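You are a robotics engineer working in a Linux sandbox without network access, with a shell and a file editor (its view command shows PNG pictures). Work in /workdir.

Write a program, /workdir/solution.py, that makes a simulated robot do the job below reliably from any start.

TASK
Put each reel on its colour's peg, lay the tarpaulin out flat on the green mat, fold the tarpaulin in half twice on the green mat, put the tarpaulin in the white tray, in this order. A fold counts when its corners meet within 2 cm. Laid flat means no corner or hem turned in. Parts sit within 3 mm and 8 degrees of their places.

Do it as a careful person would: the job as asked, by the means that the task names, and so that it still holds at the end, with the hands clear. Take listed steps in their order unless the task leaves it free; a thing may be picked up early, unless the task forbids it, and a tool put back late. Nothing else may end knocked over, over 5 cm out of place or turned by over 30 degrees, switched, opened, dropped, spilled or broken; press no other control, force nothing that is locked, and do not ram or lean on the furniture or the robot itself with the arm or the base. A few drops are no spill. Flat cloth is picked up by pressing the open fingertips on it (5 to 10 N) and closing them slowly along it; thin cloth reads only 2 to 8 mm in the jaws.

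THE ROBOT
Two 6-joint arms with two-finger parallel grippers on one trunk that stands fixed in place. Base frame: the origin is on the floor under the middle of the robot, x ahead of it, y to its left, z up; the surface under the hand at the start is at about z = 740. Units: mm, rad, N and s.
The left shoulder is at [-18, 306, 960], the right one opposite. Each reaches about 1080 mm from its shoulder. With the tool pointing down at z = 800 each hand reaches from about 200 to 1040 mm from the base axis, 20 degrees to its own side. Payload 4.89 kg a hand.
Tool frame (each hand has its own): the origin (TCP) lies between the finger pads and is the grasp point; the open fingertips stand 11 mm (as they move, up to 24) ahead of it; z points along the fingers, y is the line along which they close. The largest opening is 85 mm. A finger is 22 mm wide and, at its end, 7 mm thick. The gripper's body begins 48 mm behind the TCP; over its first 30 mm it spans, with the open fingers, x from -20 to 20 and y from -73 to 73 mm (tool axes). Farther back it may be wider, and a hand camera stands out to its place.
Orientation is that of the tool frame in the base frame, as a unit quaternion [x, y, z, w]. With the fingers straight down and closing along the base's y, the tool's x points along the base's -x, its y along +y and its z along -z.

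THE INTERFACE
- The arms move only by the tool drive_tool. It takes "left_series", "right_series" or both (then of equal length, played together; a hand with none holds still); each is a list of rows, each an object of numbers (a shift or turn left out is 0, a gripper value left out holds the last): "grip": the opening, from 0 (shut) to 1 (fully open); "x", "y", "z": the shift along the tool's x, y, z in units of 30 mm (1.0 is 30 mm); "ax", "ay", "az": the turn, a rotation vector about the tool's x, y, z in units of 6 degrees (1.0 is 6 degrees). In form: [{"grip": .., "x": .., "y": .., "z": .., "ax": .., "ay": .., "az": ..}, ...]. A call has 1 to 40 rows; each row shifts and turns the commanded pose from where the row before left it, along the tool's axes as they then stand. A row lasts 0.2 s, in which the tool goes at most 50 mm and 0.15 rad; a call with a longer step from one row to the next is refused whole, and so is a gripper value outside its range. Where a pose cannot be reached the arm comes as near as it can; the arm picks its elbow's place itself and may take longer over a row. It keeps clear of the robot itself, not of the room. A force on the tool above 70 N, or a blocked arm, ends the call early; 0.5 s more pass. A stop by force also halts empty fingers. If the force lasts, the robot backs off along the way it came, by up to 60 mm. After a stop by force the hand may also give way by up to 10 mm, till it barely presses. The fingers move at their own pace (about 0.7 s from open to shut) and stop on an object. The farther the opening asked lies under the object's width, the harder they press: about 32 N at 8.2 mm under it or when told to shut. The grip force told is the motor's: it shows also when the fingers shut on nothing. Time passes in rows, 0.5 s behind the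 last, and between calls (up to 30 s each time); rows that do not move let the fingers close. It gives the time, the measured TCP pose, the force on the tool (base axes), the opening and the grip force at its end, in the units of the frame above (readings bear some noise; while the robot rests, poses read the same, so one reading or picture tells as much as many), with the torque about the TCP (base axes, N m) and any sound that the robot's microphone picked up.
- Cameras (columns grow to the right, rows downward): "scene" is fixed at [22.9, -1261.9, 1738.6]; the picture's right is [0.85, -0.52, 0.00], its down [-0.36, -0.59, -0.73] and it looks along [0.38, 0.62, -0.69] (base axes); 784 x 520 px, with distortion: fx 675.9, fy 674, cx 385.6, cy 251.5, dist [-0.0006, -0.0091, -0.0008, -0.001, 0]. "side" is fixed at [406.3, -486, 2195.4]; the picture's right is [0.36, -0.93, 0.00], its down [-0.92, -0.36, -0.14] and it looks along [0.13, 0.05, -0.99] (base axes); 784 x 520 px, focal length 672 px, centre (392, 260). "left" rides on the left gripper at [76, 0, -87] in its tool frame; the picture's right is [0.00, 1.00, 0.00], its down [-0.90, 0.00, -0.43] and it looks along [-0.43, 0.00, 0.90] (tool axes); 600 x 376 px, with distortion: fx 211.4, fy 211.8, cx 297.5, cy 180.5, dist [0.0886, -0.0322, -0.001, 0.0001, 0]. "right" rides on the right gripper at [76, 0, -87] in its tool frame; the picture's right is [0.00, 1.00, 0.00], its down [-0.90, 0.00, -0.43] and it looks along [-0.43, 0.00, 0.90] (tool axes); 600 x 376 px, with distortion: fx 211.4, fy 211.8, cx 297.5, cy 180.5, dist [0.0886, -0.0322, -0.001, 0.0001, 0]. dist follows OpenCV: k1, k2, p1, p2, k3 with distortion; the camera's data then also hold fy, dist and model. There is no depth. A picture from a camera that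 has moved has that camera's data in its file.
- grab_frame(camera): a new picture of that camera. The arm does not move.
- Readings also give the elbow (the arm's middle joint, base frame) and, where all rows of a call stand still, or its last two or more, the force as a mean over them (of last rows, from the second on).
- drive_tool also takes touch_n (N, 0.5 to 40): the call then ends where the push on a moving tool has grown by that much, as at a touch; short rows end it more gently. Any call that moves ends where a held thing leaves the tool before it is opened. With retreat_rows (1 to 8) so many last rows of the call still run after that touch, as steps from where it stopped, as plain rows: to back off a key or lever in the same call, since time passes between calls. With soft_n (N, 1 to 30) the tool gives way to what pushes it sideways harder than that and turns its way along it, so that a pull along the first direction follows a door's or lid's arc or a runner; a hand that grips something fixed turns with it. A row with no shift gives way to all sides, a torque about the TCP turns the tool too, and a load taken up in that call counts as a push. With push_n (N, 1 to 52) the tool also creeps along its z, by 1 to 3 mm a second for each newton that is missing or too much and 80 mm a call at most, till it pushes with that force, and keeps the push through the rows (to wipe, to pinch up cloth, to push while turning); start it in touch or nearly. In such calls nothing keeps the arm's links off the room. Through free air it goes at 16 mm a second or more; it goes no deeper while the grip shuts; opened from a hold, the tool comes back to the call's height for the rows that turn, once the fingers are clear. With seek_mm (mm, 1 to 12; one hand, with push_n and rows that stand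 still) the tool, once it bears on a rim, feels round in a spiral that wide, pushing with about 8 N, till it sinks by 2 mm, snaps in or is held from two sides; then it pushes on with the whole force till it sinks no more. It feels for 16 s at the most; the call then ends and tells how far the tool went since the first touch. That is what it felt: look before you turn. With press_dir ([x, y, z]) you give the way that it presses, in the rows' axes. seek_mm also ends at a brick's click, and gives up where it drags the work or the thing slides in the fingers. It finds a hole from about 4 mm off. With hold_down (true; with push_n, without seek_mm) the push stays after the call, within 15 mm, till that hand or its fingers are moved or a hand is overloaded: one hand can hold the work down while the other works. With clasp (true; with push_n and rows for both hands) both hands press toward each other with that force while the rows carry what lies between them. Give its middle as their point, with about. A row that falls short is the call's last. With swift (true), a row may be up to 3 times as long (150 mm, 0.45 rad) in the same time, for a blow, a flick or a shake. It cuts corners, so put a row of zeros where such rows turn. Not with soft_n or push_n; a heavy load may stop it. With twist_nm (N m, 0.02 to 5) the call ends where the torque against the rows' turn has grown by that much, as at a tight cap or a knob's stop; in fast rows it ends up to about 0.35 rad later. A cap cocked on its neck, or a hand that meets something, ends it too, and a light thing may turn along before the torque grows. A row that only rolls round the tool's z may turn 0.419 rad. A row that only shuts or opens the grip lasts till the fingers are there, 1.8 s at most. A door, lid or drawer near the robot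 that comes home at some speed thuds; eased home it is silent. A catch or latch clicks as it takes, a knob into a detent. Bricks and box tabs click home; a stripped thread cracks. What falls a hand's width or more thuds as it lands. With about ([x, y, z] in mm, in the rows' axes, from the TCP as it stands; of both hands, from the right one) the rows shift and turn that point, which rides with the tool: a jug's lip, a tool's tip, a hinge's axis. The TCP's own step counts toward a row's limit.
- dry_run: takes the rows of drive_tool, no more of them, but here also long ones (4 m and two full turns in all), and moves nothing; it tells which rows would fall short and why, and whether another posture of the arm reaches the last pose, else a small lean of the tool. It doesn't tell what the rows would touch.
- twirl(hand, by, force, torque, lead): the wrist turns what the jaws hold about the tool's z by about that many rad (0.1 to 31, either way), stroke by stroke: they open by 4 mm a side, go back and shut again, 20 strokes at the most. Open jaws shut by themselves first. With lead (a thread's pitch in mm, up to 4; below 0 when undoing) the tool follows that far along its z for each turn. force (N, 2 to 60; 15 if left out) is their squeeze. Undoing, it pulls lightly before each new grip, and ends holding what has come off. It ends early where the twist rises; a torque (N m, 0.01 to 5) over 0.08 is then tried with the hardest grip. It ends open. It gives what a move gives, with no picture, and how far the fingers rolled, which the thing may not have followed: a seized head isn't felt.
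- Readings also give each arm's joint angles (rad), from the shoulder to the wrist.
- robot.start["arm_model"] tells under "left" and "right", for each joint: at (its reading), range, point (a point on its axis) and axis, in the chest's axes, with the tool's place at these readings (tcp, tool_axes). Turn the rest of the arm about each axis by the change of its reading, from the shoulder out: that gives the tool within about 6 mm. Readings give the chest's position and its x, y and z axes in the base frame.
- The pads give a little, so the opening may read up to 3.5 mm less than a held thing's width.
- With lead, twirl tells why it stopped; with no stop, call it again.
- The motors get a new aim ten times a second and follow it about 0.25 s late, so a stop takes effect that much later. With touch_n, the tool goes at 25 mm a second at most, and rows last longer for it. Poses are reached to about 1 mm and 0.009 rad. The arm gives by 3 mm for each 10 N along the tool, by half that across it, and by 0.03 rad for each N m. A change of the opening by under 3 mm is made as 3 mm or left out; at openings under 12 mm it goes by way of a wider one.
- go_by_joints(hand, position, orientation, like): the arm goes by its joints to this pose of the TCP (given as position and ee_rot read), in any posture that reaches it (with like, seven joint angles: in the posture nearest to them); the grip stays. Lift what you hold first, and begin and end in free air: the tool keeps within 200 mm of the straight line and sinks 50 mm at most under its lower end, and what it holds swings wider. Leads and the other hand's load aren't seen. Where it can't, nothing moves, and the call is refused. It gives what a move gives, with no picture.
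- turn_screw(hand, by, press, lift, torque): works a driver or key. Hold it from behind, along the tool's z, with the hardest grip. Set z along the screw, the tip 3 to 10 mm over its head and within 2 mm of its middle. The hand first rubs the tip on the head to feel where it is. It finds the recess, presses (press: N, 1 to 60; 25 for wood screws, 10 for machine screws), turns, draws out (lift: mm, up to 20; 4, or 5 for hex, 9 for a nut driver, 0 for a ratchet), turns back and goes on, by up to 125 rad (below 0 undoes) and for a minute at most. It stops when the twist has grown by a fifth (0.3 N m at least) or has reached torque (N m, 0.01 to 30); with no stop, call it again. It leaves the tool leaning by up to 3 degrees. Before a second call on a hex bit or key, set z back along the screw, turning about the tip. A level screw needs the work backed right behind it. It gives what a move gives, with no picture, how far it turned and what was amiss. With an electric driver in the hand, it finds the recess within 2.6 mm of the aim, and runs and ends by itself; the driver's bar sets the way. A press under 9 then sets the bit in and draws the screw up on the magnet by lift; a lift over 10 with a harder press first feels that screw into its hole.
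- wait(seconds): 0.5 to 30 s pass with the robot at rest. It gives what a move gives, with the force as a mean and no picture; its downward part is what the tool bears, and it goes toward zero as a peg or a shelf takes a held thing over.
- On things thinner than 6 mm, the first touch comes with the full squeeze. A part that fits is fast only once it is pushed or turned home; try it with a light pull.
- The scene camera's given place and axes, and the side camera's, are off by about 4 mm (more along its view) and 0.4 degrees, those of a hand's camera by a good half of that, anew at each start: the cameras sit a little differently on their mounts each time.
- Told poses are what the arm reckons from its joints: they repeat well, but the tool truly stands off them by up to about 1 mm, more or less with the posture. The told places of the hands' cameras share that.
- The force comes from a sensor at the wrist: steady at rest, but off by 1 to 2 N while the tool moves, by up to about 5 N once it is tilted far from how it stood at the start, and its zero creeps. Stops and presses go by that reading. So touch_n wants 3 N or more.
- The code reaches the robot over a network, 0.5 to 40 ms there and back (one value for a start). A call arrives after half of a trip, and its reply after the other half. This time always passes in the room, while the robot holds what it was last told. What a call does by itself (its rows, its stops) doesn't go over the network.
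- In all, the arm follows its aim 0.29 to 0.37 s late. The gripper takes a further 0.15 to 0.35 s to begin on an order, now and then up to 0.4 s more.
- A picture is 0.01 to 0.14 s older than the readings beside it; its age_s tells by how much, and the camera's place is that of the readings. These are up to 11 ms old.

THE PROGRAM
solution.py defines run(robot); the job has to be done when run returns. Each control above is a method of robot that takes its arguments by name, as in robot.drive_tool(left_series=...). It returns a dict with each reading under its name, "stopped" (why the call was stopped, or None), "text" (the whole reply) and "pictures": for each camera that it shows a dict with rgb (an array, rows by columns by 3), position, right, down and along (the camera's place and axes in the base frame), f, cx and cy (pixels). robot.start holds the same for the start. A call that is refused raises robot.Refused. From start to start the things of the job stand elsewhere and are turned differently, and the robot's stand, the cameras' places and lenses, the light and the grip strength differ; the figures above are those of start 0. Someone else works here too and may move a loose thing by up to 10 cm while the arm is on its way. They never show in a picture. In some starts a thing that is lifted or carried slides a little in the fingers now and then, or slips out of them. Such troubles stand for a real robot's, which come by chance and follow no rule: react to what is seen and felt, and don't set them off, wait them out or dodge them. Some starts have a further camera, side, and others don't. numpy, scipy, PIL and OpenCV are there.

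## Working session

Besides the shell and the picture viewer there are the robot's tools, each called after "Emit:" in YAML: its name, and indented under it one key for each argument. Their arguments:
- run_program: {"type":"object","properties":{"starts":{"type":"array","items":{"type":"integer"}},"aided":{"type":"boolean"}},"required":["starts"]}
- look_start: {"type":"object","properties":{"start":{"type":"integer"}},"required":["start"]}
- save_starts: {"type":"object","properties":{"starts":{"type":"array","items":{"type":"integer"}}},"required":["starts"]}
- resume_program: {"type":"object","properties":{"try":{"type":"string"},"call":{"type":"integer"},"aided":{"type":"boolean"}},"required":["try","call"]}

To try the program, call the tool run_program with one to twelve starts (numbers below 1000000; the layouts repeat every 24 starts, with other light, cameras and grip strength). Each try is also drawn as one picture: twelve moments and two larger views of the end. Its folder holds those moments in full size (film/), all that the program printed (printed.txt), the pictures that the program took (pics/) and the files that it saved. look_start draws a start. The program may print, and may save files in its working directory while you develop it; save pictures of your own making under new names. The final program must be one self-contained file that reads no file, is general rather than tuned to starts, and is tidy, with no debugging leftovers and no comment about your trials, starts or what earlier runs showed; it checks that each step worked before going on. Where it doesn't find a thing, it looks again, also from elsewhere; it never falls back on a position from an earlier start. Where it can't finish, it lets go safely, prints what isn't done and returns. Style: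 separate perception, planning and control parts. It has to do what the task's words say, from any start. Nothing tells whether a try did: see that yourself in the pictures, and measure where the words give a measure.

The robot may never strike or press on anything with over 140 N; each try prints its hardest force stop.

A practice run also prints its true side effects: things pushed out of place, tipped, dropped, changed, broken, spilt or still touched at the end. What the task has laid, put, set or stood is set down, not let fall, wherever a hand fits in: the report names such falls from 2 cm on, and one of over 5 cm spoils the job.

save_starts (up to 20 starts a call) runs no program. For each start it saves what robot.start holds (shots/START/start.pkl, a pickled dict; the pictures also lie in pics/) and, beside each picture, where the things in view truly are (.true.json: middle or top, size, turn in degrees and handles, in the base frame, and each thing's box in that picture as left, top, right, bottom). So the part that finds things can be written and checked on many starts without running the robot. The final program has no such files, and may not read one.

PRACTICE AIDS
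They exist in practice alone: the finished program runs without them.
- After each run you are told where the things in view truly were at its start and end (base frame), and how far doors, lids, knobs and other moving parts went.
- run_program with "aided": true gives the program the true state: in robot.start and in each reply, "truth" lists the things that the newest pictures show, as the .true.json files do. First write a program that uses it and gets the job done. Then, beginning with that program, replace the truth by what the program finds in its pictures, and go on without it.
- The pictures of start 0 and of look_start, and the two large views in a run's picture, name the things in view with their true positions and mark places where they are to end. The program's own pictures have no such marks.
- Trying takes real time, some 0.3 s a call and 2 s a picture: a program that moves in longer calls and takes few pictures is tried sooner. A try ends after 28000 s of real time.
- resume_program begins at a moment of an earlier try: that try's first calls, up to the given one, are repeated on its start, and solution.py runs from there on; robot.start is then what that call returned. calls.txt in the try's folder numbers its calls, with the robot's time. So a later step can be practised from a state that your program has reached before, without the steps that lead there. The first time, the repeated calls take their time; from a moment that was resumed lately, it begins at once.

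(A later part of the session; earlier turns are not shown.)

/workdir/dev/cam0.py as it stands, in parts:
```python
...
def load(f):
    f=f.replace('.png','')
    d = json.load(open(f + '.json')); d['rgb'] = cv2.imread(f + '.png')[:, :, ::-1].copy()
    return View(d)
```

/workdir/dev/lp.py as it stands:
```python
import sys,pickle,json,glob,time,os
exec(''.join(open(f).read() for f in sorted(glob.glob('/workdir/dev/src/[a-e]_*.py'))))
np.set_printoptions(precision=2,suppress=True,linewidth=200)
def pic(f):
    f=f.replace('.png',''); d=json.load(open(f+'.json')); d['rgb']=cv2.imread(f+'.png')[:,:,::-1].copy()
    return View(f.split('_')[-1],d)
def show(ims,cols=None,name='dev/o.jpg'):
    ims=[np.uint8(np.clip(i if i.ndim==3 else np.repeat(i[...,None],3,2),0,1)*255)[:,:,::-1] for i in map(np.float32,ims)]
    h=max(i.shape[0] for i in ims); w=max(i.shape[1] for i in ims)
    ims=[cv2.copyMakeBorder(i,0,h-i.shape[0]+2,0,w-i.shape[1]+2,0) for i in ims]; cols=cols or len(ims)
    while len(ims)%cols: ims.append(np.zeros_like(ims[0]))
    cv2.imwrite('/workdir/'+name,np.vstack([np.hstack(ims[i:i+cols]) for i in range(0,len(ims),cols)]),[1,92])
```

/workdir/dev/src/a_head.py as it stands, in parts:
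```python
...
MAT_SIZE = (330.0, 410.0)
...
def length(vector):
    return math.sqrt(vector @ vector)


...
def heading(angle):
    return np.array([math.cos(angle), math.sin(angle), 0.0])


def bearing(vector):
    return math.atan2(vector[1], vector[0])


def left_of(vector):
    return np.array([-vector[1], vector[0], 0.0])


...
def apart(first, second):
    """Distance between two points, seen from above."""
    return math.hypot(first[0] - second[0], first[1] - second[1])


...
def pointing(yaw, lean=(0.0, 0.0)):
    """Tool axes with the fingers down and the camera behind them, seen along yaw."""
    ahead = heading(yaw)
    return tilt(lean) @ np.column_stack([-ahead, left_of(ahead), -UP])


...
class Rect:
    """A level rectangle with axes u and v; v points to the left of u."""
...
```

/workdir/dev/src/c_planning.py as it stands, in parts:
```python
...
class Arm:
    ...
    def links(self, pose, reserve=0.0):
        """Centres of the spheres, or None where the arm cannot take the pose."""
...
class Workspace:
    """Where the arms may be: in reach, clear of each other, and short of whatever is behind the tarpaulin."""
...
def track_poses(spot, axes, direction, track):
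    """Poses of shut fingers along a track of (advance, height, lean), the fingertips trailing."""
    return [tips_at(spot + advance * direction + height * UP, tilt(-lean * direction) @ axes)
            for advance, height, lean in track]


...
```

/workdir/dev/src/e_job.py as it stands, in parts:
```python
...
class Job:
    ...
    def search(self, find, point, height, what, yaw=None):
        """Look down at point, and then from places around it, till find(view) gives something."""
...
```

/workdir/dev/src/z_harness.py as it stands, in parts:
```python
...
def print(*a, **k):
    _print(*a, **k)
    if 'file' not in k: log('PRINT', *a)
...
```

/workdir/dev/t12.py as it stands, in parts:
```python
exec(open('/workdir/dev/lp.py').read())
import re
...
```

```bash
cd /workdir; cat runs/021_start4/log.txt | cut -c1-900; python3 - <<'E'
import pickle,re,collections
o=pickle.load(open('/workdir/runs/021_start4/dry.pkl','rb'))
c=collections.Counter(re.sub(r'-?\d+\.?\d*','#',x[-1])[:420] for x in o)
for k,v in c.most_common(12): print(v,k)
E
```

```text
LAYOUT 4 {} 19:01:16
  #1 t208.9 r6 12 rows {} ('l', [559.8, 480.4, 949.8], [-0.5, -0.2, -0.3], 85.1) ('r', [450.5, -421.1, 951.7], [-0.1, 0.9, 0.3], 84.8) 
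{'stopped': None, 'text': 'every row is in reach', 'every row is in reach': ''}
took 67.92701697349548
END 19:02:29 208.9
179 every row is in reach
25 left hand would fall short: row # (row #: the arm would meet the robot's body; short by # mm and # rad; no clear posture reaches the last pose from here; it does with the tool turned by [#, #, #] rad about the base axes)
12 left hand would fall short: row #, #, # (row #: the arm would meet the robot's body; short by # mm and # rad; no clear posture reaches the last pose from here; it does with the tool turned by [#, #, #] rad about the base axes)
12 left hand would fall short: row #, # (row #: the arm would meet the robot's body; short by # mm and # rad; another posture of the arm reaches the last pose)
10 left hand would fall short: row #, #, #, # (row #: the arm would meet the robot's body; short by # mm and # rad; no clear posture reaches the last pose from here; it does with the tool turned by [#, #, #] rad about the base axes)
10 left hand would fall short: row #, #, #, #, # (row #: the arm would meet the robot's body; short by # mm and # rad; no clear posture reaches the last pose from here; it does with the tool turned by [#, #, #] rad about the base axes)
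9 left hand would fall short: row #, # (row #: the arm would meet the robot's body; short by # mm and # rad; no clear posture reaches the last pose from here; it does with the tool turned by [#, #, #] rad about the base axes)
9 right hand would fall short: row # (row #: the arm would meet the robot's body; short by # mm and # rad; no clear posture reaches the last pose from here; it does with the tool turned by [#, #, #] rad about the base axes)
9 right hand would fall short: row #, # (row #: the arm would meet the robot's body; short by # mm and # rad; no clear posture reaches the last pose from here; it does with the tool turned by [#, #, #] rad about the base axes)
8 left hand would fall short: row #, #, # (row #: the arm would meet the robot's body; short by # mm and # rad; another posture of the arm reaches the last pose)
7 left hand would fall short: row #, #, #, # (row #: the arm would meet the robot's body; short by # mm and # rad; another posture of the arm reaches the last pose)
4 left hand would fall short: row #, #, #, #, # (row #: the arm would meet the robot's body; short by # mm and # rad; no clear posture reaches the last pose from here)
```

```bash
cd /workdir; cat > dev/t13.py <<'E'
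exec(open('/workdir/dev/lp.py').read())
import re
o=pickle.load(open('/workdir/runs/021_start4/dry.pkl','rb'))
s=pickle.load(open('shots/4/start.pkl','rb')); space=Workspace(s,Rect((710,290),0,MAT_SIZE),np.array([710,600,0]))
way=heading(0); hem=left_of(way); T={}; rows=[]
for hand,x,y,th,lean,n,t in o:
    m=re.search(r'short: row ([\d, ]+)',t)
    ok = m is None or int(m[1].replace(' ','').strip(',').split(',')[-1])<n
    inward=-hem if hand=='left' else hem
    g=track_poses(np.array([x,y,742.]),pointing(bearing(inward),lean*inward),way,[(-4,0,-th)])[0]
    L=space.arms[hand].links(g)
    T.setdefault((hand,x,y),[]).append('+' if ok else ('o' if 'another' in t else '.'))
    rows.append((hand,x,y,th,lean,ok,L))
for k,v in T.items():
    n=len(v)//3; print(k,' | '.join(''.join(v[i*n:i*n+n]) for i in range(3)))
pickle.dump(rows,open('dev/dry_rows.pkl','wb'))
for ok in (True,False):
    print(ok)
    R=[(round(min(apart(L[i],space.arms[h].base) for i in (5,6))),round(length(L[4]-space.arms[h].base)),h[0],x,y,th,lean,L[4:7].round().astype(int).tolist()) for h,x,y,th,lean,k,L in rows if k==ok and L is not None]
    for r in sorted(R,reverse=not ok)[:16]: print(r)
E
python3 dev/t13.py
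```

```text
('left', 350, 130) +++.o | ++.oo | .....
('left', 350, 230) ++... | +.o.. | .....
('left', 350, 330) +...o | +o... | .....
('left', 350, 430) ....o | ....o | ....o
('left', 450, 130) ++++. | ++... | +..oo
('left', 450, 230) +++.. | +..o. | ..oo.
('left', 450, 330) ++.o+ | +.ooo | .oooo
('left', 450, 430) +.o.o | +o.oo | +o.oo
('left', 500, 130) +++++ | +++++ | +++++
('left', 500, 230) +++++ | +++.. | ++oo.
('left', 500, 330) +++++ | ++..+ | ++ooo
('left', 500, 430) +++++ | +...o | +oo.o
('left', 600, 130) +++++ | +++++ | +++++
('left', 600, 230) +++++ | +++++ | +++++
('left', 600, 330) +++++ | +++++ | +++++
('left', 600, 430) +++++ | +++++ | +++++
('right', 350, -20) ++. | +.. | ...
('right', 350, 100) .+. | .+. | ...
('right', 350, 220) ..o | ..o | ...
('right', 450, -20) +++ | +.. | ...
('right', 450, 100) +++ | +.+ | +..
('right', 450, 220) +++ | +++ | +.o
('right', 600, -20) +++ | +++ | +++
('right', 600, 100) +++ | +++ | +++
('right', 600, 220) +++ | +++ | +++
True
(199, 163, 'l', 500, 430, 0.7, 0, [[184, 499, 888], [256, 386, 888], [324, 430, 946]])
(202, 167, 'l', 500, 330, 0.7, 0.4, [[190, 500, 890], [260, 386, 890], [338, 434, 930]])
(215, 185, 'l', 500, 330, 0.7, 0, [[226, 449, 882], [249, 317, 882], [324, 330, 946]])
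(216, 175, 'l', 500, 430, 0.7, 0.4, [[172, 548, 916], [273, 459, 916], [338, 534, 930]])
(221, 192, 'l', 450, 230, 0.7, 0, [[231, 379, 882], [199, 248, 882], [274, 230, 946]])
(222, 199, 'l', 500, 230, 0.7, 0.4, [[235, 451, 870], [259, 319, 870], [338, 334, 930]])
(228, 204, 'l', 450, 330, 0.7, -0.4, [[240, 376, 873], [208, 246, 873], [288, 226, 930]])
(228, 209, 'l', 350, 330, 0.9, -0.8, [[205, 306, 861], [122, 201, 861], [201, 139, 857]])
(230, 211, 'l', 500, 430, 0.7, -0.4, [[245, 448, 862], [265, 315, 862], [338, 326, 930]])
(231, 211, 'l', 500, 230, 0.7, 0.8, [[231, 500, 865], [288, 379, 865], [377, 421, 884]])
(232, 214, 'l', 450, 130, 0.7, 0.4, [[245, 380, 861], [217, 249, 861], [288, 234, 930]])
(236, 202, 'l', 350, 230, 0.7, -0.4, [[205, 291, 904], [116, 191, 904], [188, 126, 930]])
(237, 292, 'l', 450, 430, 1.1, -0.8, [[252, 381, 743], [226, 250, 743], [281, 239, 826]])
(238, 207, 'l', 350, 130, 0.7, 0, [[204, 286, 893], [112, 188, 893], [174, 130, 946]])
(238, 261, 'l', 450, 430, 0.9, -0.8, [[253, 384, 789], [229, 252, 789], [301, 239, 857]])
(239, 209, 'l', 350, 330, 0.7, -0.8, [[222, 306, 893], [145, 196, 893], [227, 139, 884]])
False
(659, 645, 'r', 350, 220, 0.7, -0.4, [[281, 186, 952], [155, 232, 952], [188, 324, 930]])
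(655, 645, 'r', 350, 220, 1.1, -0.4, [[232, 198, 888], [102, 233, 888], [127, 324, 853]])
(655, 642, 'r', 350, 220, 0.9, -0.4, [[253, 191, 921], [125, 232, 921], [154, 324, 894]])
(582, 588, 'r', 450, 220, 1.1, 0, [[298, 94, 799], [176, 150, 799], [209, 220, 863]])
(557, 559, 'r', 350, 220, 1.1, 0, [[213, 98, 814], [84, 136, 814], [109, 220, 863]])
(557, 543, 'r', 350, 220, 0.7, 0, [[263, 81, 916], [139, 132, 916], [174, 220, 946]])
(554, 545, 'r', 350, 220, 0.9, 0, [[234, 89, 870], [107, 132, 870], [137, 220, 907]])
(541, 524, 'r', 350, 100, 0.7, -0.4, [[271, 59, 946], [148, 113, 946], [188, 204, 930]])
(535, 520, 'r', 350, 100, 0.9, -0.4, [[244, 64, 913], [119, 112, 913], [154, 204, 894]])
(533, 522, 'r', 350, 100, 1.1, -0.4, [[224, 69, 878], [97, 112, 878], [127, 204, 853]])
(515, 534, 'r', 450, 220, 1.1, 0.4, [[317, 6, 766], [203, 75, 766], [227, 116, 853]])
(489, 508, 'r', 350, 220, 1.1, 0.4, [[233, 18, 769], [108, 67, 769], [127, 116, 853]])
(481, 482, 'r', 350, 220, 0.9, 0.4, [[249, 1, 819], [127, 56, 819], [154, 116, 894]])
(479, 470, 'r', 350, 220, 0.7, 0.4, [[272, -12, 864], [153, 50, 864], [188, 116, 930]])
(472, 483, 'r', 450, 100, 1.1, 0, [[289, -29, 792], [173, 39, 792], [209, 100, 863]])
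(470, 463, 'r', 450, 100, 0.9, 0, [[305, -42, 851], [193, 31, 851], [237, 100, 907]])
```

```bash
cd /workdir; wc dev/src/*; cat dev/src/a_head.py dev/src/c_planning.py
```

```text
  160   542  4390 dev/src/a_head.py
  318  1990 16463 dev/src/b_perception.py
  395  2691 20990 dev/src/c_planning.py
  253  1273 12102 dev/src/d_control.py
  305  1414 14034 dev/src/e_job.py
   90   625  5629 dev/src/z_harness.py
 1521  8535 73608 total
"""Put the reels on their pegs, then lay out, fold and stow the tarpaulin.

Lengths are in mm, angles in rad, and places in the robot's base frame.
"""
import copy
import itertools
import math
from collections import namedtuple

import cv2
import numpy as np
from scipy.ndimage import gaussian_filter1d
from scipy.optimize import least_squares
from scipy.spatial.transform import Rotation

# The things of the job.
TABLE_Z = 740.0
MAT_Z = TABLE_Z + 2
MAT_SIZE = (330.0, 410.0)
TRAY_FLOOR_Z = TABLE_Z + 5
TRAY_RIM_Z = TABLE_Z + 36
TRAY_SIZE = (330.0, 210.0)
BAY_SIZE = (240.0, 198.0)
PEG_TOP_Z = TABLE_Z + 39
PEGS_TO_TRAY = 125.0
PEGS_TO_BAY = 163.0
PEGS_TO_DIVIDER = 39.0
WALL = 4.0
PEG_RADIUS = 5.0
DISC_RADIUS = 17.9
REEL_RADIUS = 14.5
REEL_HEIGHT = 26.0
TARP_SIZE = (270.0, 360.0)
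COLOURS = ('black', 'green', 'yellow', 'red')

# The robot.
HANDS = ('left', 'right')
FULL_OPENING = 85.0
CAMERA_IN_TOOL = np.array([76.0, 0.0, -87.0])


class Failed(Exception):
    """A step did not work."""


# ======================================================================
# Geometry
# ======================================================================

UP = np.array([0.0, 0.0, 1.0])
Pose = namedtuple('Pose', 'p R')


def length(vector):
    return math.sqrt(vector @ vector)


def unit(vector):
    return vector / length(vector)


def heading(angle):
    return np.array([math.cos(angle), math.sin(angle), 0.0])


def bearing(vector):
    return math.atan2(vector[1], vector[0])


def left_of(vector):
    return np.array([-vector[1], vector[0], 0.0])


def wrap(angle):
    return (angle + math.pi) % (2 * math.pi) - math.pi


def at_height(point, z):
    return np.array([point[0], point[1], z])


def apart(first, second):
    """Distance between two points, seen from above."""
    return math.hypot(first[0] - second[0], first[1] - second[1])


def turn(rotation_vector):
    return cv2.Rodrigues(np.asarray(rotation_vector, float))[0]


def tilt(lean):
    """The rotation that tips downward fingers toward the level vector lean, by its length."""
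    return turn(-left_of(lean))


def pointing(yaw, lean=(0.0, 0.0)):
    """Tool axes with the fingers down and the camera behind them, seen along yaw."""
    ahead = heading(yaw)
    return tilt(lean) @ np.column_stack([-ahead, left_of(ahead), -UP])


def yaw_and_lean(axes):
    """The inverse of pointing()."""
    lean = heading(bearing(axes[:, 2])) * math.acos(min(1.0, -axes[2, 2]))
    return bearing(-tilt(-lean) @ axes[:, 0]), lean


def finger_length(opening):
    """How far the fingertips stand ahead of the TCP at this opening."""
    return math.sqrt(57.5 ** 2 - (opening / 2 - 5.6) ** 2) - 33


def tips_at(point, axes, opening=0.0):
    """The pose that has the middle between the fingertips at point."""
    return Pose(point - axes[:, 2] * finger_length(opening), axes)


def raised(pose, height):
    return Pose(pose.p + height * UP, pose.R)


class Rect:
    """A level rectangle with axes u and v; v points to the left of u."""

    def __init__(self, centre, angle, size):
        self.centre = at_height(centre, 0.0)
        self.angle = angle
        self.size = np.array(size, float)
        self.u = heading(angle)
        self.v = left_of(self.u)

    @classmethod
    def around(cls, points):
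        centre, size, degrees = cv2.minAreaRect(np.float32(points[:, :2]))
        return cls(centre, math.radians(degrees), size)

    def at(self, a, b, z=0.0):
        return self.centre + a * self.u + b * self.v + z * UP

    def local(self, points):
        return (points - self.centre) @ np.column_stack([self.u, self.v])

    def corners(self):
        return np.array([self.at(*(self.size / 2 * signs))
                         for signs in ((-1, -1), (1, -1), (1, 1), (-1, 1))])

    def margin(self, points):
        """How far inside the rectangle the outermost of the points lies."""
        return float(np.min(self.size / 2 - np.abs(self.local(points))))

    def grown(self, margin):
        return Rect(self.centre, self.angle, self.size + 2 * margin)

    def facing(self, direction):
        """The same rectangle, with u along the side that is nearest to direction."""
        quarters = round(wrap(bearing(direction) - self.angle) / (math.pi / 2))
        size = self.size[::-1] if quarters % 2 else self.size
        return Rect(self.centre, self.angle + quarters * math.pi / 2, size)


# ======================================================================
# Planning
# ======================================================================

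REEL_OPENING = 50.0
REEL_GRIP = 21.0
REEL_RELEASE = 38.0
REEL_CARRY_Z = PEG_TOP_Z + 10 + REEL_HEIGHT / 2
TIPPING_LEAN = 1.13
SLIDE_OPENING = 42.0
SLIDE_INSET = 34.0
FOLD_OPENINGS = (50.0, 55.0)
FOLD_INSETS = (12.0, 22.0)
FOLD_FORCES = (7.0, 10.0)
FOLD_SKEW = 0.3
TENT_HEIGHT = 50.0
HANG_LEAN = 0.0
LAY_LEAN = 0.5
LAY_HEIGHT = 7.0
CARRY_OPENING = 45.0
CARRY_INSET = 26.0
CARRY_HEIGHT = 25.0
CARRY_LEAN = 0.5

ReelPlan = namedtuple('ReelPlan', 'hand yaw pick_axes place_axes')
RescuePlan = namedtuple('RescuePlan', 'hand pick lean opening place yaw')
SlidePlan = namedtuple('SlidePlan', 'paths result')
PinchPlan = namedtuple('PinchPlan', 'spots axes opening force direction track result')


class Arm:
    """The inverse kinematics of one arm, elbow up, as spheres that cover its links."""

    UPPER_ARM, FOREARM, WRIST_OFFSET, WRIST, TOOL = 425.0, 392.0, 134.0, 100.0, 242.0
    STRETCH = 803.0
    ROLL = 2.85
    RADII = np.array([65, 65, 50, 48, 62, 60, 60, 45, 38, 38, 28])

    def __init__(self, hand, start):
        self.base = np.array(start['arm_model'][hand]['point'][0]) + start['chest position']
        self.side = 1 if hand == 'left' else -1

    def facing(self, pose):
        """The bearing of the arm's plane."""
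        wrist = pose.p - self.TOOL * pose.R[:, 2] - self.base
        return bearing(wrist) + self.side * math.asin(min(1.0, self.WRIST_OFFSET / math.hypot(*wrist[:2])))

    def links(self, pose, reserve=0.0):
        """Centres of the spheres, or None where the arm cannot take the pose."""
        x, y, z = pose.R.T
        ahead = heading(self.facing(pose))
        outward = self.side * left_of(ahead)
        wrist_axis = unit((z @ ahead) * UP - z[2] * ahead)
        wrist = pose.p - self.TOOL * z
        bend = wrist - self.WRIST * wrist_axis
        end = bend + self.WRIST_OFFSET * outward
        span = length(end - self.base)
        if not 140 < span < self.STRETCH - reserve or x @ wrist_axis > -math.cos(self.ROLL):
            return None
        slope = math.atan2(end[2] - self.base[2], (end - self.base) @ ahead) + math.acos(
            (span ** 2 + self.UPPER_ARM ** 2 - self.FOREARM ** 2) / (2 * span * self.UPPER_ARM))
        elbow = self.base + self.UPPER_ARM * (math.cos(slope) * ahead + math.sin(slope) * UP)
        return np.array([elbow - 138 * outward, elbow, (2 * elbow + end) / 3, (elbow + 2 * end) / 3, end, bend, wrist,
                         pose.p - 150 * z, pose.p - 75 * z + 35 * y, pose.p - 75 * z - 35 * y,
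                         pose.p + pose.R @ CAMERA_IN_TOOL])


class Workspace:
    """Where the arms may be: in reach, clear of each other, and short of whatever is behind the tarpaulin."""

    def __init__(self, start, mat, tarp):
        self.arms = {hand: Arm(hand, start) for hand in HANDS}
        self.mat = mat
        self.limit = mat.local(tarp)[1] + 100

    def hands_near(self, point):
        return sorted(HANDS, key=lambda hand: apart(self.arms[hand].base, point))

    def fits(self, hand, poses, reserve=0.0):
        for pose in poses:
            links = self.arms[hand].links(pose, reserve)
            if links is None or np.max(self.mat.local(links)[:, 1] + Arm.RADII) > self.limit - reserve:
                return False
        return True

    def gap(self, poses):
        """The room between the two arms at {hand: pose}."""
        left, right = (self.arms[hand].links(poses[hand], -13) for hand in HANDS)
        if left is None or right is None:
            return math.inf
        return np.min(np.linalg.norm(left[:, None] - right, axis=-1) - Arm.RADII[:, None] - Arm.RADII)

    def routes(self, starts, goals):
        """Straight ways between poses, {hand: poses}, on which no wrist rolls through its stop."""
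        ends = {}
        for hand, goal in goals.items():
            ends[hand] = []
            for pose in (starts[hand], goal):
                yaw, lean = yaw_and_lean(pose.R)
                facing = self.arms[hand].facing(pose)
                ends[hand].append(np.array([*pose.p, facing + wrap(yaw - facing), *lean]))
        parts = max(math.ceil(max(length(b[:3] - a[:3]) / 120, length(b[3:] - a[3:]) / 0.42, 1))
                    for a, b in ends.values())
        return {hand: [Pose(x[:3], pointing(x[3], x[4:])) for x in np.linspace(a, b, parts + 1)[1:]]
                for hand, (a, b) in ends.items()}

    def parking(self, hand, now, other, other_poses):
        """A drawn-in pose, as near to the present one as leaves the other arm room."""
        base = self.arms[hand].base
        options = []
        for swing in np.arange(-0.9, 1.0, 0.15):
            angle = bearing(now.p - base) + swing
            pose = Pose(at_height(base + 410 * heading(angle), TABLE_Z + 300), pointing(angle))
            if abs(angle) < 1.2 and self.fits(hand, [pose]):
                room = min(self.gap({hand: pose, other: theirs}) for theirs in other_poses)
                options.append((min(room, 130) - 20 * abs(swing), pose))
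        return max(options, key=lambda option: option[0])[1] if options else now

    def look_pose(self, hand, point, height, yaw, ahead=0.0):
        """A pose with the camera at this height over point, leaning out as far as the reach demands."""
        outward = heading(bearing(point - self.arms[hand].base))
        for lean in np.arange(0, 0.62, 0.05):
            axes = pointing(yaw, lean * outward)
            pose = Pose(point - axes @ (CAMERA_IN_TOOL + [-ahead, 0, height]), axes)
            if self.fits(hand, [pose], reserve=5):
                return pose
        return None


def cheapest(options):
    """The plan of the cheapest (cost, plan), or None if there is none."""
    return min(options, key=lambda option: option[0], default=(0, None))[1]


def reel_pose(centre, axes):
    """The pose in which the pads hold the upper part of an upright reel with this centre."""
    return Pose(centre + 3 * UP - 13 * axes[:, 2], axes)


def camera_over(point, pose):
    """The pose shifted level so that its camera is over point."""
    return Pose(at_height(point - pose.R @ CAMERA_IN_TOOL, pose.p[2]), pose.R)


def plan_reel(space, hands, reel, peg, others, tray):
    """The hand and the tool's axes for taking the reel and for setting it on its peg."""
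    def usable(hand, place, axes):
        high = reel_pose(at_height(place, REEL_CARRY_Z), axes)
        low = reel_pose(at_height(place, MAT_Z + REEL_HEIGHT / 2), axes)
        return space.fits(hand, [low, high, camera_over(place, high)], reserve=5)

    def finger_room(yaw):
        fingers = [reel + side * (REEL_OPENING / 2 + 6) * left_of(heading(yaw)) for side in (-1, 1)]
        return min([apart(finger, other) - REEL_RADIUS for finger in fingers for other in others]
                   + [abs(tray.outline.margin(finger)) for finger in fingers] + [40])

    to_reel = math.copysign(1, tray.outline.v @ (reel - peg))
    along_row = [tray.outline.angle + side * math.pi / 2 + slant
                 for slant in (0, 0.3, -0.3, 0.6, -0.6) for side in (to_reel, -to_reel)]
    for lean, hand in itertools.product((0.0, 0.17, 0.34), hands):
        def axes(yaw, lean=lean):
            return pointing(yaw, lean * heading(yaw))
        place = next((yaw for yaw in along_row if usable(hand, peg, axes(yaw))), None)
        if place is None:
            continue
        picks = [place + change for change in np.linspace(-math.pi, math.pi, 25)]
        picks = [yaw for yaw in picks if finger_room(yaw) > 14 and usable(hand, reel, axes(yaw))]
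        if picks:
            pick = max(picks, key=lambda yaw, place=place: finger_room(yaw) - 4 * abs(yaw - place))
            return ReelPlan(hand, pick, axes(pick), axes(place))
    return None


def rescue_pose(centre, yaw, lean=0.0):
    """The pose in which the pads reach a little past the reel's middle; a lean leaves the camera uppermost."""
    axes = pointing(yaw, -lean * heading(yaw))
    return Pose(centre - 16 * axes[:, 2] + 4 * lean * UP, axes)


def plan_rescue(space, hands, reel, upright, columns, tray):
    """How to take a fallen or far reel from among the columns, each (place, radius), and where to put it down."""
    def finger_room(centre, yaw, opening):
        fingers = [Rect(centre + side * (opening / 2 + 4) * left_of(heading(yaw)), yaw, (22, 8)) for side in (-1, 1)]
        rooms = [length(np.maximum(abs(finger.local(place)) - finger.size / 2, 0)) - radius
                 for finger in fingers for place, radius in columns]
        for corner in np.vstack([finger.corners() for finger in fingers]):
            inside = tray.outline.margin(corner)
            divider = abs(tray.outline.local(corner)[0] + PEGS_TO_TRAY - PEGS_TO_DIVIDER) if inside > 0 else math.inf
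            rooms.append(min(abs(inside - WALL / 2), divider) - WALL / 2)
        return min(rooms + [8])

    z = (TRAY_FLOOR_Z if tray.outline.margin(reel.centre) > 0 else MAT_Z) + REEL_RADIUS
    yaws = reel.angle + np.linspace(0, 2 * math.pi, 24 if upright else 4, endpoint=False)
    picks = []
    for yaw, shift, opening in itertools.product(yaws, [0] if upright else np.linspace(-9, 9, 7), (44.0, 35.0)):
        centre = at_height(reel.centre + shift * heading(yaw), z)
        room = finger_room(centre, yaw, opening)
        if room > -1.5:
            picks.append((room - 0.2 * abs(shift) + 0.05 * opening, centre, yaw, opening))
    picks.sort(key=lambda option: -option[0])
    for lean, (_, centre, yaw, opening), hand in itertools.product((0, 0.3, -0.3, 0.6, 0.9), picks, hands):
        pick = rescue_pose(centre, yaw, lean)
        if space.fits(hand, [pick, raised(pick, 60)], reserve=5):
            leans = [lean] if upright or lean else [0, TIPPING_LEAN]
            place = _free_place(space, hand, leans, [place for place, _ in columns])
            if place:
                return RescuePlan(hand, pick, lean, opening, *place)
    return None


def _free_place(space, hand, leans, others):
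    """The place on the mat and the yaw that give the leaning hand most room."""
    options = []
    for a, b, yaw in itertools.product(range(-120, 41, 40), range(-120, 81, 40), np.radians(range(0, 360, 45))):
        place = space.mat.at(a, b, MAT_Z + REEL_RADIUS)
        body = [place + distance * heading(yaw) for distance in (0, 50, 100)]
        room = min(apart(point, other) for point in body for other in others)
        options.append((min(room, 110, 2 * space.mat.grown(30).margin(body[-1])) - 0.05 * math.hypot(a, b), place, yaw))
    for _, place, yaw in sorted(options, key=lambda option: -option[0]):
        poses = [raised(rescue_pose(place, yaw, lean), height) for height in (60, 0) for lean in leans]
        if space.fits(hand, poses, reserve=15):
            if np.min((space.arms[hand].links(poses[-1])[:, 2] - Arm.RADII)[:7]) > PEG_TOP_Z + 10:
                return place, yaw
    return None


def trailing(now, spot, legs):
    """The rectangles that a sheet passes as it trails behind the drawn spot.

    Each leg is (slant, distance): the spot moves at that slant to the line from the sheet's middle.
    """
    hitch = length(spot) + (0.27 * length(now.size)) ** 2 / length(spot)
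    slants, steps = np.repeat(np.reshape(legs, (-1, 2)) * [1, 1 / 3], 3, axis=0).T
    swings = steps * np.sin(slants) / hitch
    angles = now.angle + np.cumsum(swings)
    moves = steps * np.exp(1j * (angles - swings / 2 + bearing(spot) + slants))
    centres = complex(*now.at(*spot)[:2]) + np.cumsum(moves) - complex(*spot) * np.exp(1j * angles)
    return [Rect((centre.real, centre.imag), angle, now.size) for centre, angle in zip(centres, angles)]


def _press_paths(space, hand, points, angles):
    """The ways (cost, poses) in which a hand can press on the cloth all along these points."""
    paths = []
    for lean, quarter in itertools.product((0, 0.2, -0.2, 0.4, -0.4), range(4)):
        yaws = np.array(angles) + quarter * math.pi / 2
        poses = [raised(tips_at(at_height(point, MAT_Z + 2), pointing(yaw, lean * heading(yaw)), SLIDE_OPENING),
                        11 * abs(lean)) for point, yaw in zip(points, yaws)]
        if space.fits(hand, poses + [raised(poses[0], 62)], reserve=5):
            paths.append((abs(lean) + 0.01 * abs(wrap(yaws[0] - space.arms[hand].facing(poses[0]))), poses))
    return sorted(paths, key=lambda path: path[0])


def plan_pull(space, now, goal):
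    """One hand presses near the sheet's rim and draws it toward goal; cloth that is pushed or twisted rucks up."""
    start = space.mat.local(now.corners())
    low = np.minimum(start.min(0), -space.mat.size / 2 - (45, 15))
    high = np.maximum(start.max(0), space.mat.size / 2 + (150, 60))

    def misfit(legs, spot, goal):
        corners = np.array([stage.corners() for stage in trailing(now, spot, legs)[2::3]])
        local = space.mat.local(corners)
        beyond = np.maximum(local - high, low - local).clip(0)
        strain = np.sqrt(legs[1::2] + 1) * (0.1 + 0.25 * legs[::2] ** 2)
        return np.concatenate([(corners[-1] - goal.corners()).ravel() / 2, beyond.ravel(), strain])

    options = []
    for shares, flip in itertools.product(itertools.product((-1, 0, 1), repeat=2), (-math.pi, 0, math.pi)):
        turned = Rect(goal.centre, goal.angle + flip, now.size)
        if any(shares) and abs(turned.angle - now.angle) < 2.2:
            spot = (now.size / 2 - SLIDE_INSET) * shares
            fit = least_squares(misfit, [0, 5] * 3, bounds=([-1.35, 0] * 3, [1.35, 400] * 3), x_scale=[1, 200] * 3,
                                args=(spot, turned), max_nfev=20)
            options.append((fit.cost, spot, [now] + trailing(now, spot, fit.x)))
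    plans = []
    for cost, spot, stages in sorted(options, key=lambda option: option[0])[:8]:
        for hand in HANDS:
            paths = _press_paths(space, hand, [stage.at(*spot) for stage in stages], [stage.angle for stage in stages])
            plans += [(cost + 100 * lean, SlidePlan({hand: poses}, stages[-1])) for lean, poses in paths[:1]]
    return cheapest(plans)


def slack(corners, size):
    """How much each side falls short of its length, as [axis][side]."""
    return np.array([[size[0] - apart(corners[0], corners[1]), size[0] - apart(corners[3], corners[2])],
                     [size[1] - apart(corners[0], corners[3]), size[1] - apart(corners[1], corners[2])]])


def plan_stretch(space, sheet, size, axis):
    """Two hands press near opposite hems and draw the slack out of the sheet, along the side that has most."""
    first, second = slack(sheet.corners, size)[axis].clip(0.1)
    ends = sheet.corners[[[0, 3], [1, 2]] if axis == 0 else [[0, 1], [3, 2]]]
    for share in np.clip(1.5 * (second - first) / (second + first), -1, 1) * np.array([1, 0.6, 0.3, 0]):
        weight = 0.5 + share * (0.5 - SLIDE_INSET / size[1 - axis])
        hems = [at_height((1 - weight) * one + weight * other, 0) for one, other in ends]
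        outward = unit(hems[1] - hems[0])
        travel = max(0.0, size[axis] - apart(*hems)) / 2 + 3
        lines = [[hem + side * outward * distance for distance in (-SLIDE_INSET + 6, -SLIDE_INSET + 6 + travel)]
                 for hem, side in zip(hems, (-1, 1))]
        pairs = [(left[0] + right[0], left[1], right[1]) for order in (lines, lines[::-1])
                 for left, right in itertools.product(*(_press_paths(space, hand, line, [sheet.rect.angle] * 2)
                                                        for hand, line in zip(HANDS, order)))]
        for _, *paths in sorted(pairs, key=lambda pair: pair[0]):
            if all(space.gap(dict(zip(HANDS, poses))) > 15 for poses in zip(*paths)):
                return SlidePlan(dict(zip(HANDS, paths)), Rect(sheet.rect.centre, sheet.rect.angle, size))
    return None


def track_poses(spot, axes, direction, track):
    """Poses of shut fingers along a track of (advance, height, lean), the fingertips trailing."""
    return [tips_at(spot + advance * direction + height * UP, tilt(-lean * direction) @ axes)
            for advance, height, lean in track]


def fold_line(sheet, folds_done):
    """The two places to pinch, so that the corners meet when the sheet hangs from them, and half its length."""
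    corners = sheet.corners
    first, second = (corners[0] + corners[3]) / 2, (corners[1] + corners[2]) / 2
    if folds_done:
        middle, across = first, corners[3] - corners[0]
    else:
        middle, across = (first + second) / 2, (corners[3] - corners[0] + corners[2] - corners[1]) / 2
    along = -left_of(unit(across))
    if not folds_done:
        along = unit(along + FOLD_SKEW * (unit(second - first) - along))
    reach, aside = Rect(middle, bearing(along), (0, 0)).local(sheet.outline).T
    spots = []
    for end, inward in ((first, 1), (second, -1)):
        hem = reach[(abs(aside) < 25) & (abs(reach - (end - middle) @ along) < 30)]
        edge = np.median(hem) if len(hem) else (end - middle) @ along
        spots.append(at_height(middle + along * (edge + inward * FOLD_INSETS[folds_done]), MAT_Z + 1 + folds_done))
    return spots, length(across) / 2


def hang_and_lay(hang, end):
    """The track that lifts a sheet till it hangs, and draws it flat with a shallow touchdown."""
    landing = [(0, hang + 12), (18, hang + 2), (62, hang - 16), (98, hang - 40), (98 + hang - 40, LAY_HEIGHT)]
    start = end - landing[-1][0]
    leans = [HANG_LEAN] * 4 + [LAY_LEAN]
    return [(0, min(TENT_HEIGHT, hang / 3), 0), (0, hang + 12, HANG_LEAN / 2)] + [(start + s, height, lean) for (s, height), lean in zip(landing, leans)]


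def plan_fold(space, sheet, folds_done, reserve=0.0):
    """Two hands pinch the ends of the fold, lift the sheet and lay its halves down together."""
    spots, half = fold_line(sheet, folds_done)
    opening = FOLD_OPENINGS[folds_done]
    along = unit(spots[1] - spots[0])
    middle = (spots[0] + spots[1]) / 2
    weak = space.arms[space.hands_near(middle)[1]]
    directions = sorted((left_of(along), -left_of(along)), key=lambda way: way @ (middle - weak.base))
    left_first = apart(spots[0], weak.base) < apart(spots[1], weak.base)
    spots = dict(zip(HANDS, spots if left_first == (weak.side > 0) else spots[::-1]))
    plans = []
    for direction, share in itertools.product(directions, (0.65, 0.8, 0.9, 1.0, 1.1)):
        track = hang_and_lay(half - opening / 2, share * half - opening / 2)
        result = Rect(middle + (share - 0.5) * half * direction, bearing(direction),
                      (half, apart(*spots.values()) + 2 * FOLD_INSETS[folds_done]))
        if space.mat.margin(result.corners()) < reserve / 2:
            continue
        options = {hand: _fold_holds(space, hand, spot, unit(middle - spot), direction, track, reserve)
                   for hand, spot in spots.items()}
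        for left, right in sorted(itertools.product(*options.values()), key=lambda pair: pair[0][0] + pair[1][0]):
            if all(space.gap(dict(zip(HANDS, poses))) > 12 + reserve / 2 for poses in zip(left[2], right[2])):
                axes = dict(zip(HANDS, (left[1], right[1])))
                plans.append((left[0] + right[0] + 0.01 * share, PinchPlan(spots, axes, opening, FOLD_FORCES[folds_done], direction, track, result)))
                break
    return cheapest(plans)


def _fold_holds(space, hand, spot, inward, direction, track, reserve):
    """The ways (cost, axes, poses) in which one hand can follow the track, leaning along the fold."""
    holds = []
    for flip, lean in itertools.product((0, 1), np.arange(-0.3, 0.51, 0.05)):
        axes = pointing(bearing(inward) + flip * math.pi, lean * inward)
        poses = track_poses(spot, axes, direction, [track[2], (0, 0, 0), track[1], track[-1]])
        if space.fits(hand, poses, reserve):
            holds.append((lean ** 2 + 0.01 * flip, axes, poses))
    return holds


def place_for_fold(space, now, folds_done):
    """The place on the mat, well in from its edges and toward the farther arm, from which both hands can fold the sheet."""
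    weak = space.arms[space.hands_near(space.mat.centre)[1]].base
    places = []
    for quarter, a, b in itertools.product(range(-2, 2), range(-60, 61, 12), range(-96, 97, 12)):
        rotation = wrap(space.mat.angle + quarter * math.pi / 2 - now.angle)
        place = Rect(space.mat.at(a, b), now.angle + rotation, now.size)
        margin = space.mat.margin(place.corners())
        if margin > 9 and abs(rotation) < 2.2:
            places.append((0.5 * max(apart(place.centre, weak), 850) + 0.2 * apart(place.centre, now.centre)
                           - min(margin, 18) + 60 * abs(rotation) + 5 * rotation, place))
    places = [place for _, place in sorted(places, key=lambda option: option[0])]
    return next((place for place in places[:6] + places[6::7]
                 if plan_fold(space, Sheet(place, place.corners(), place.corners(), 1.0), folds_done, reserve=12)), None)
```

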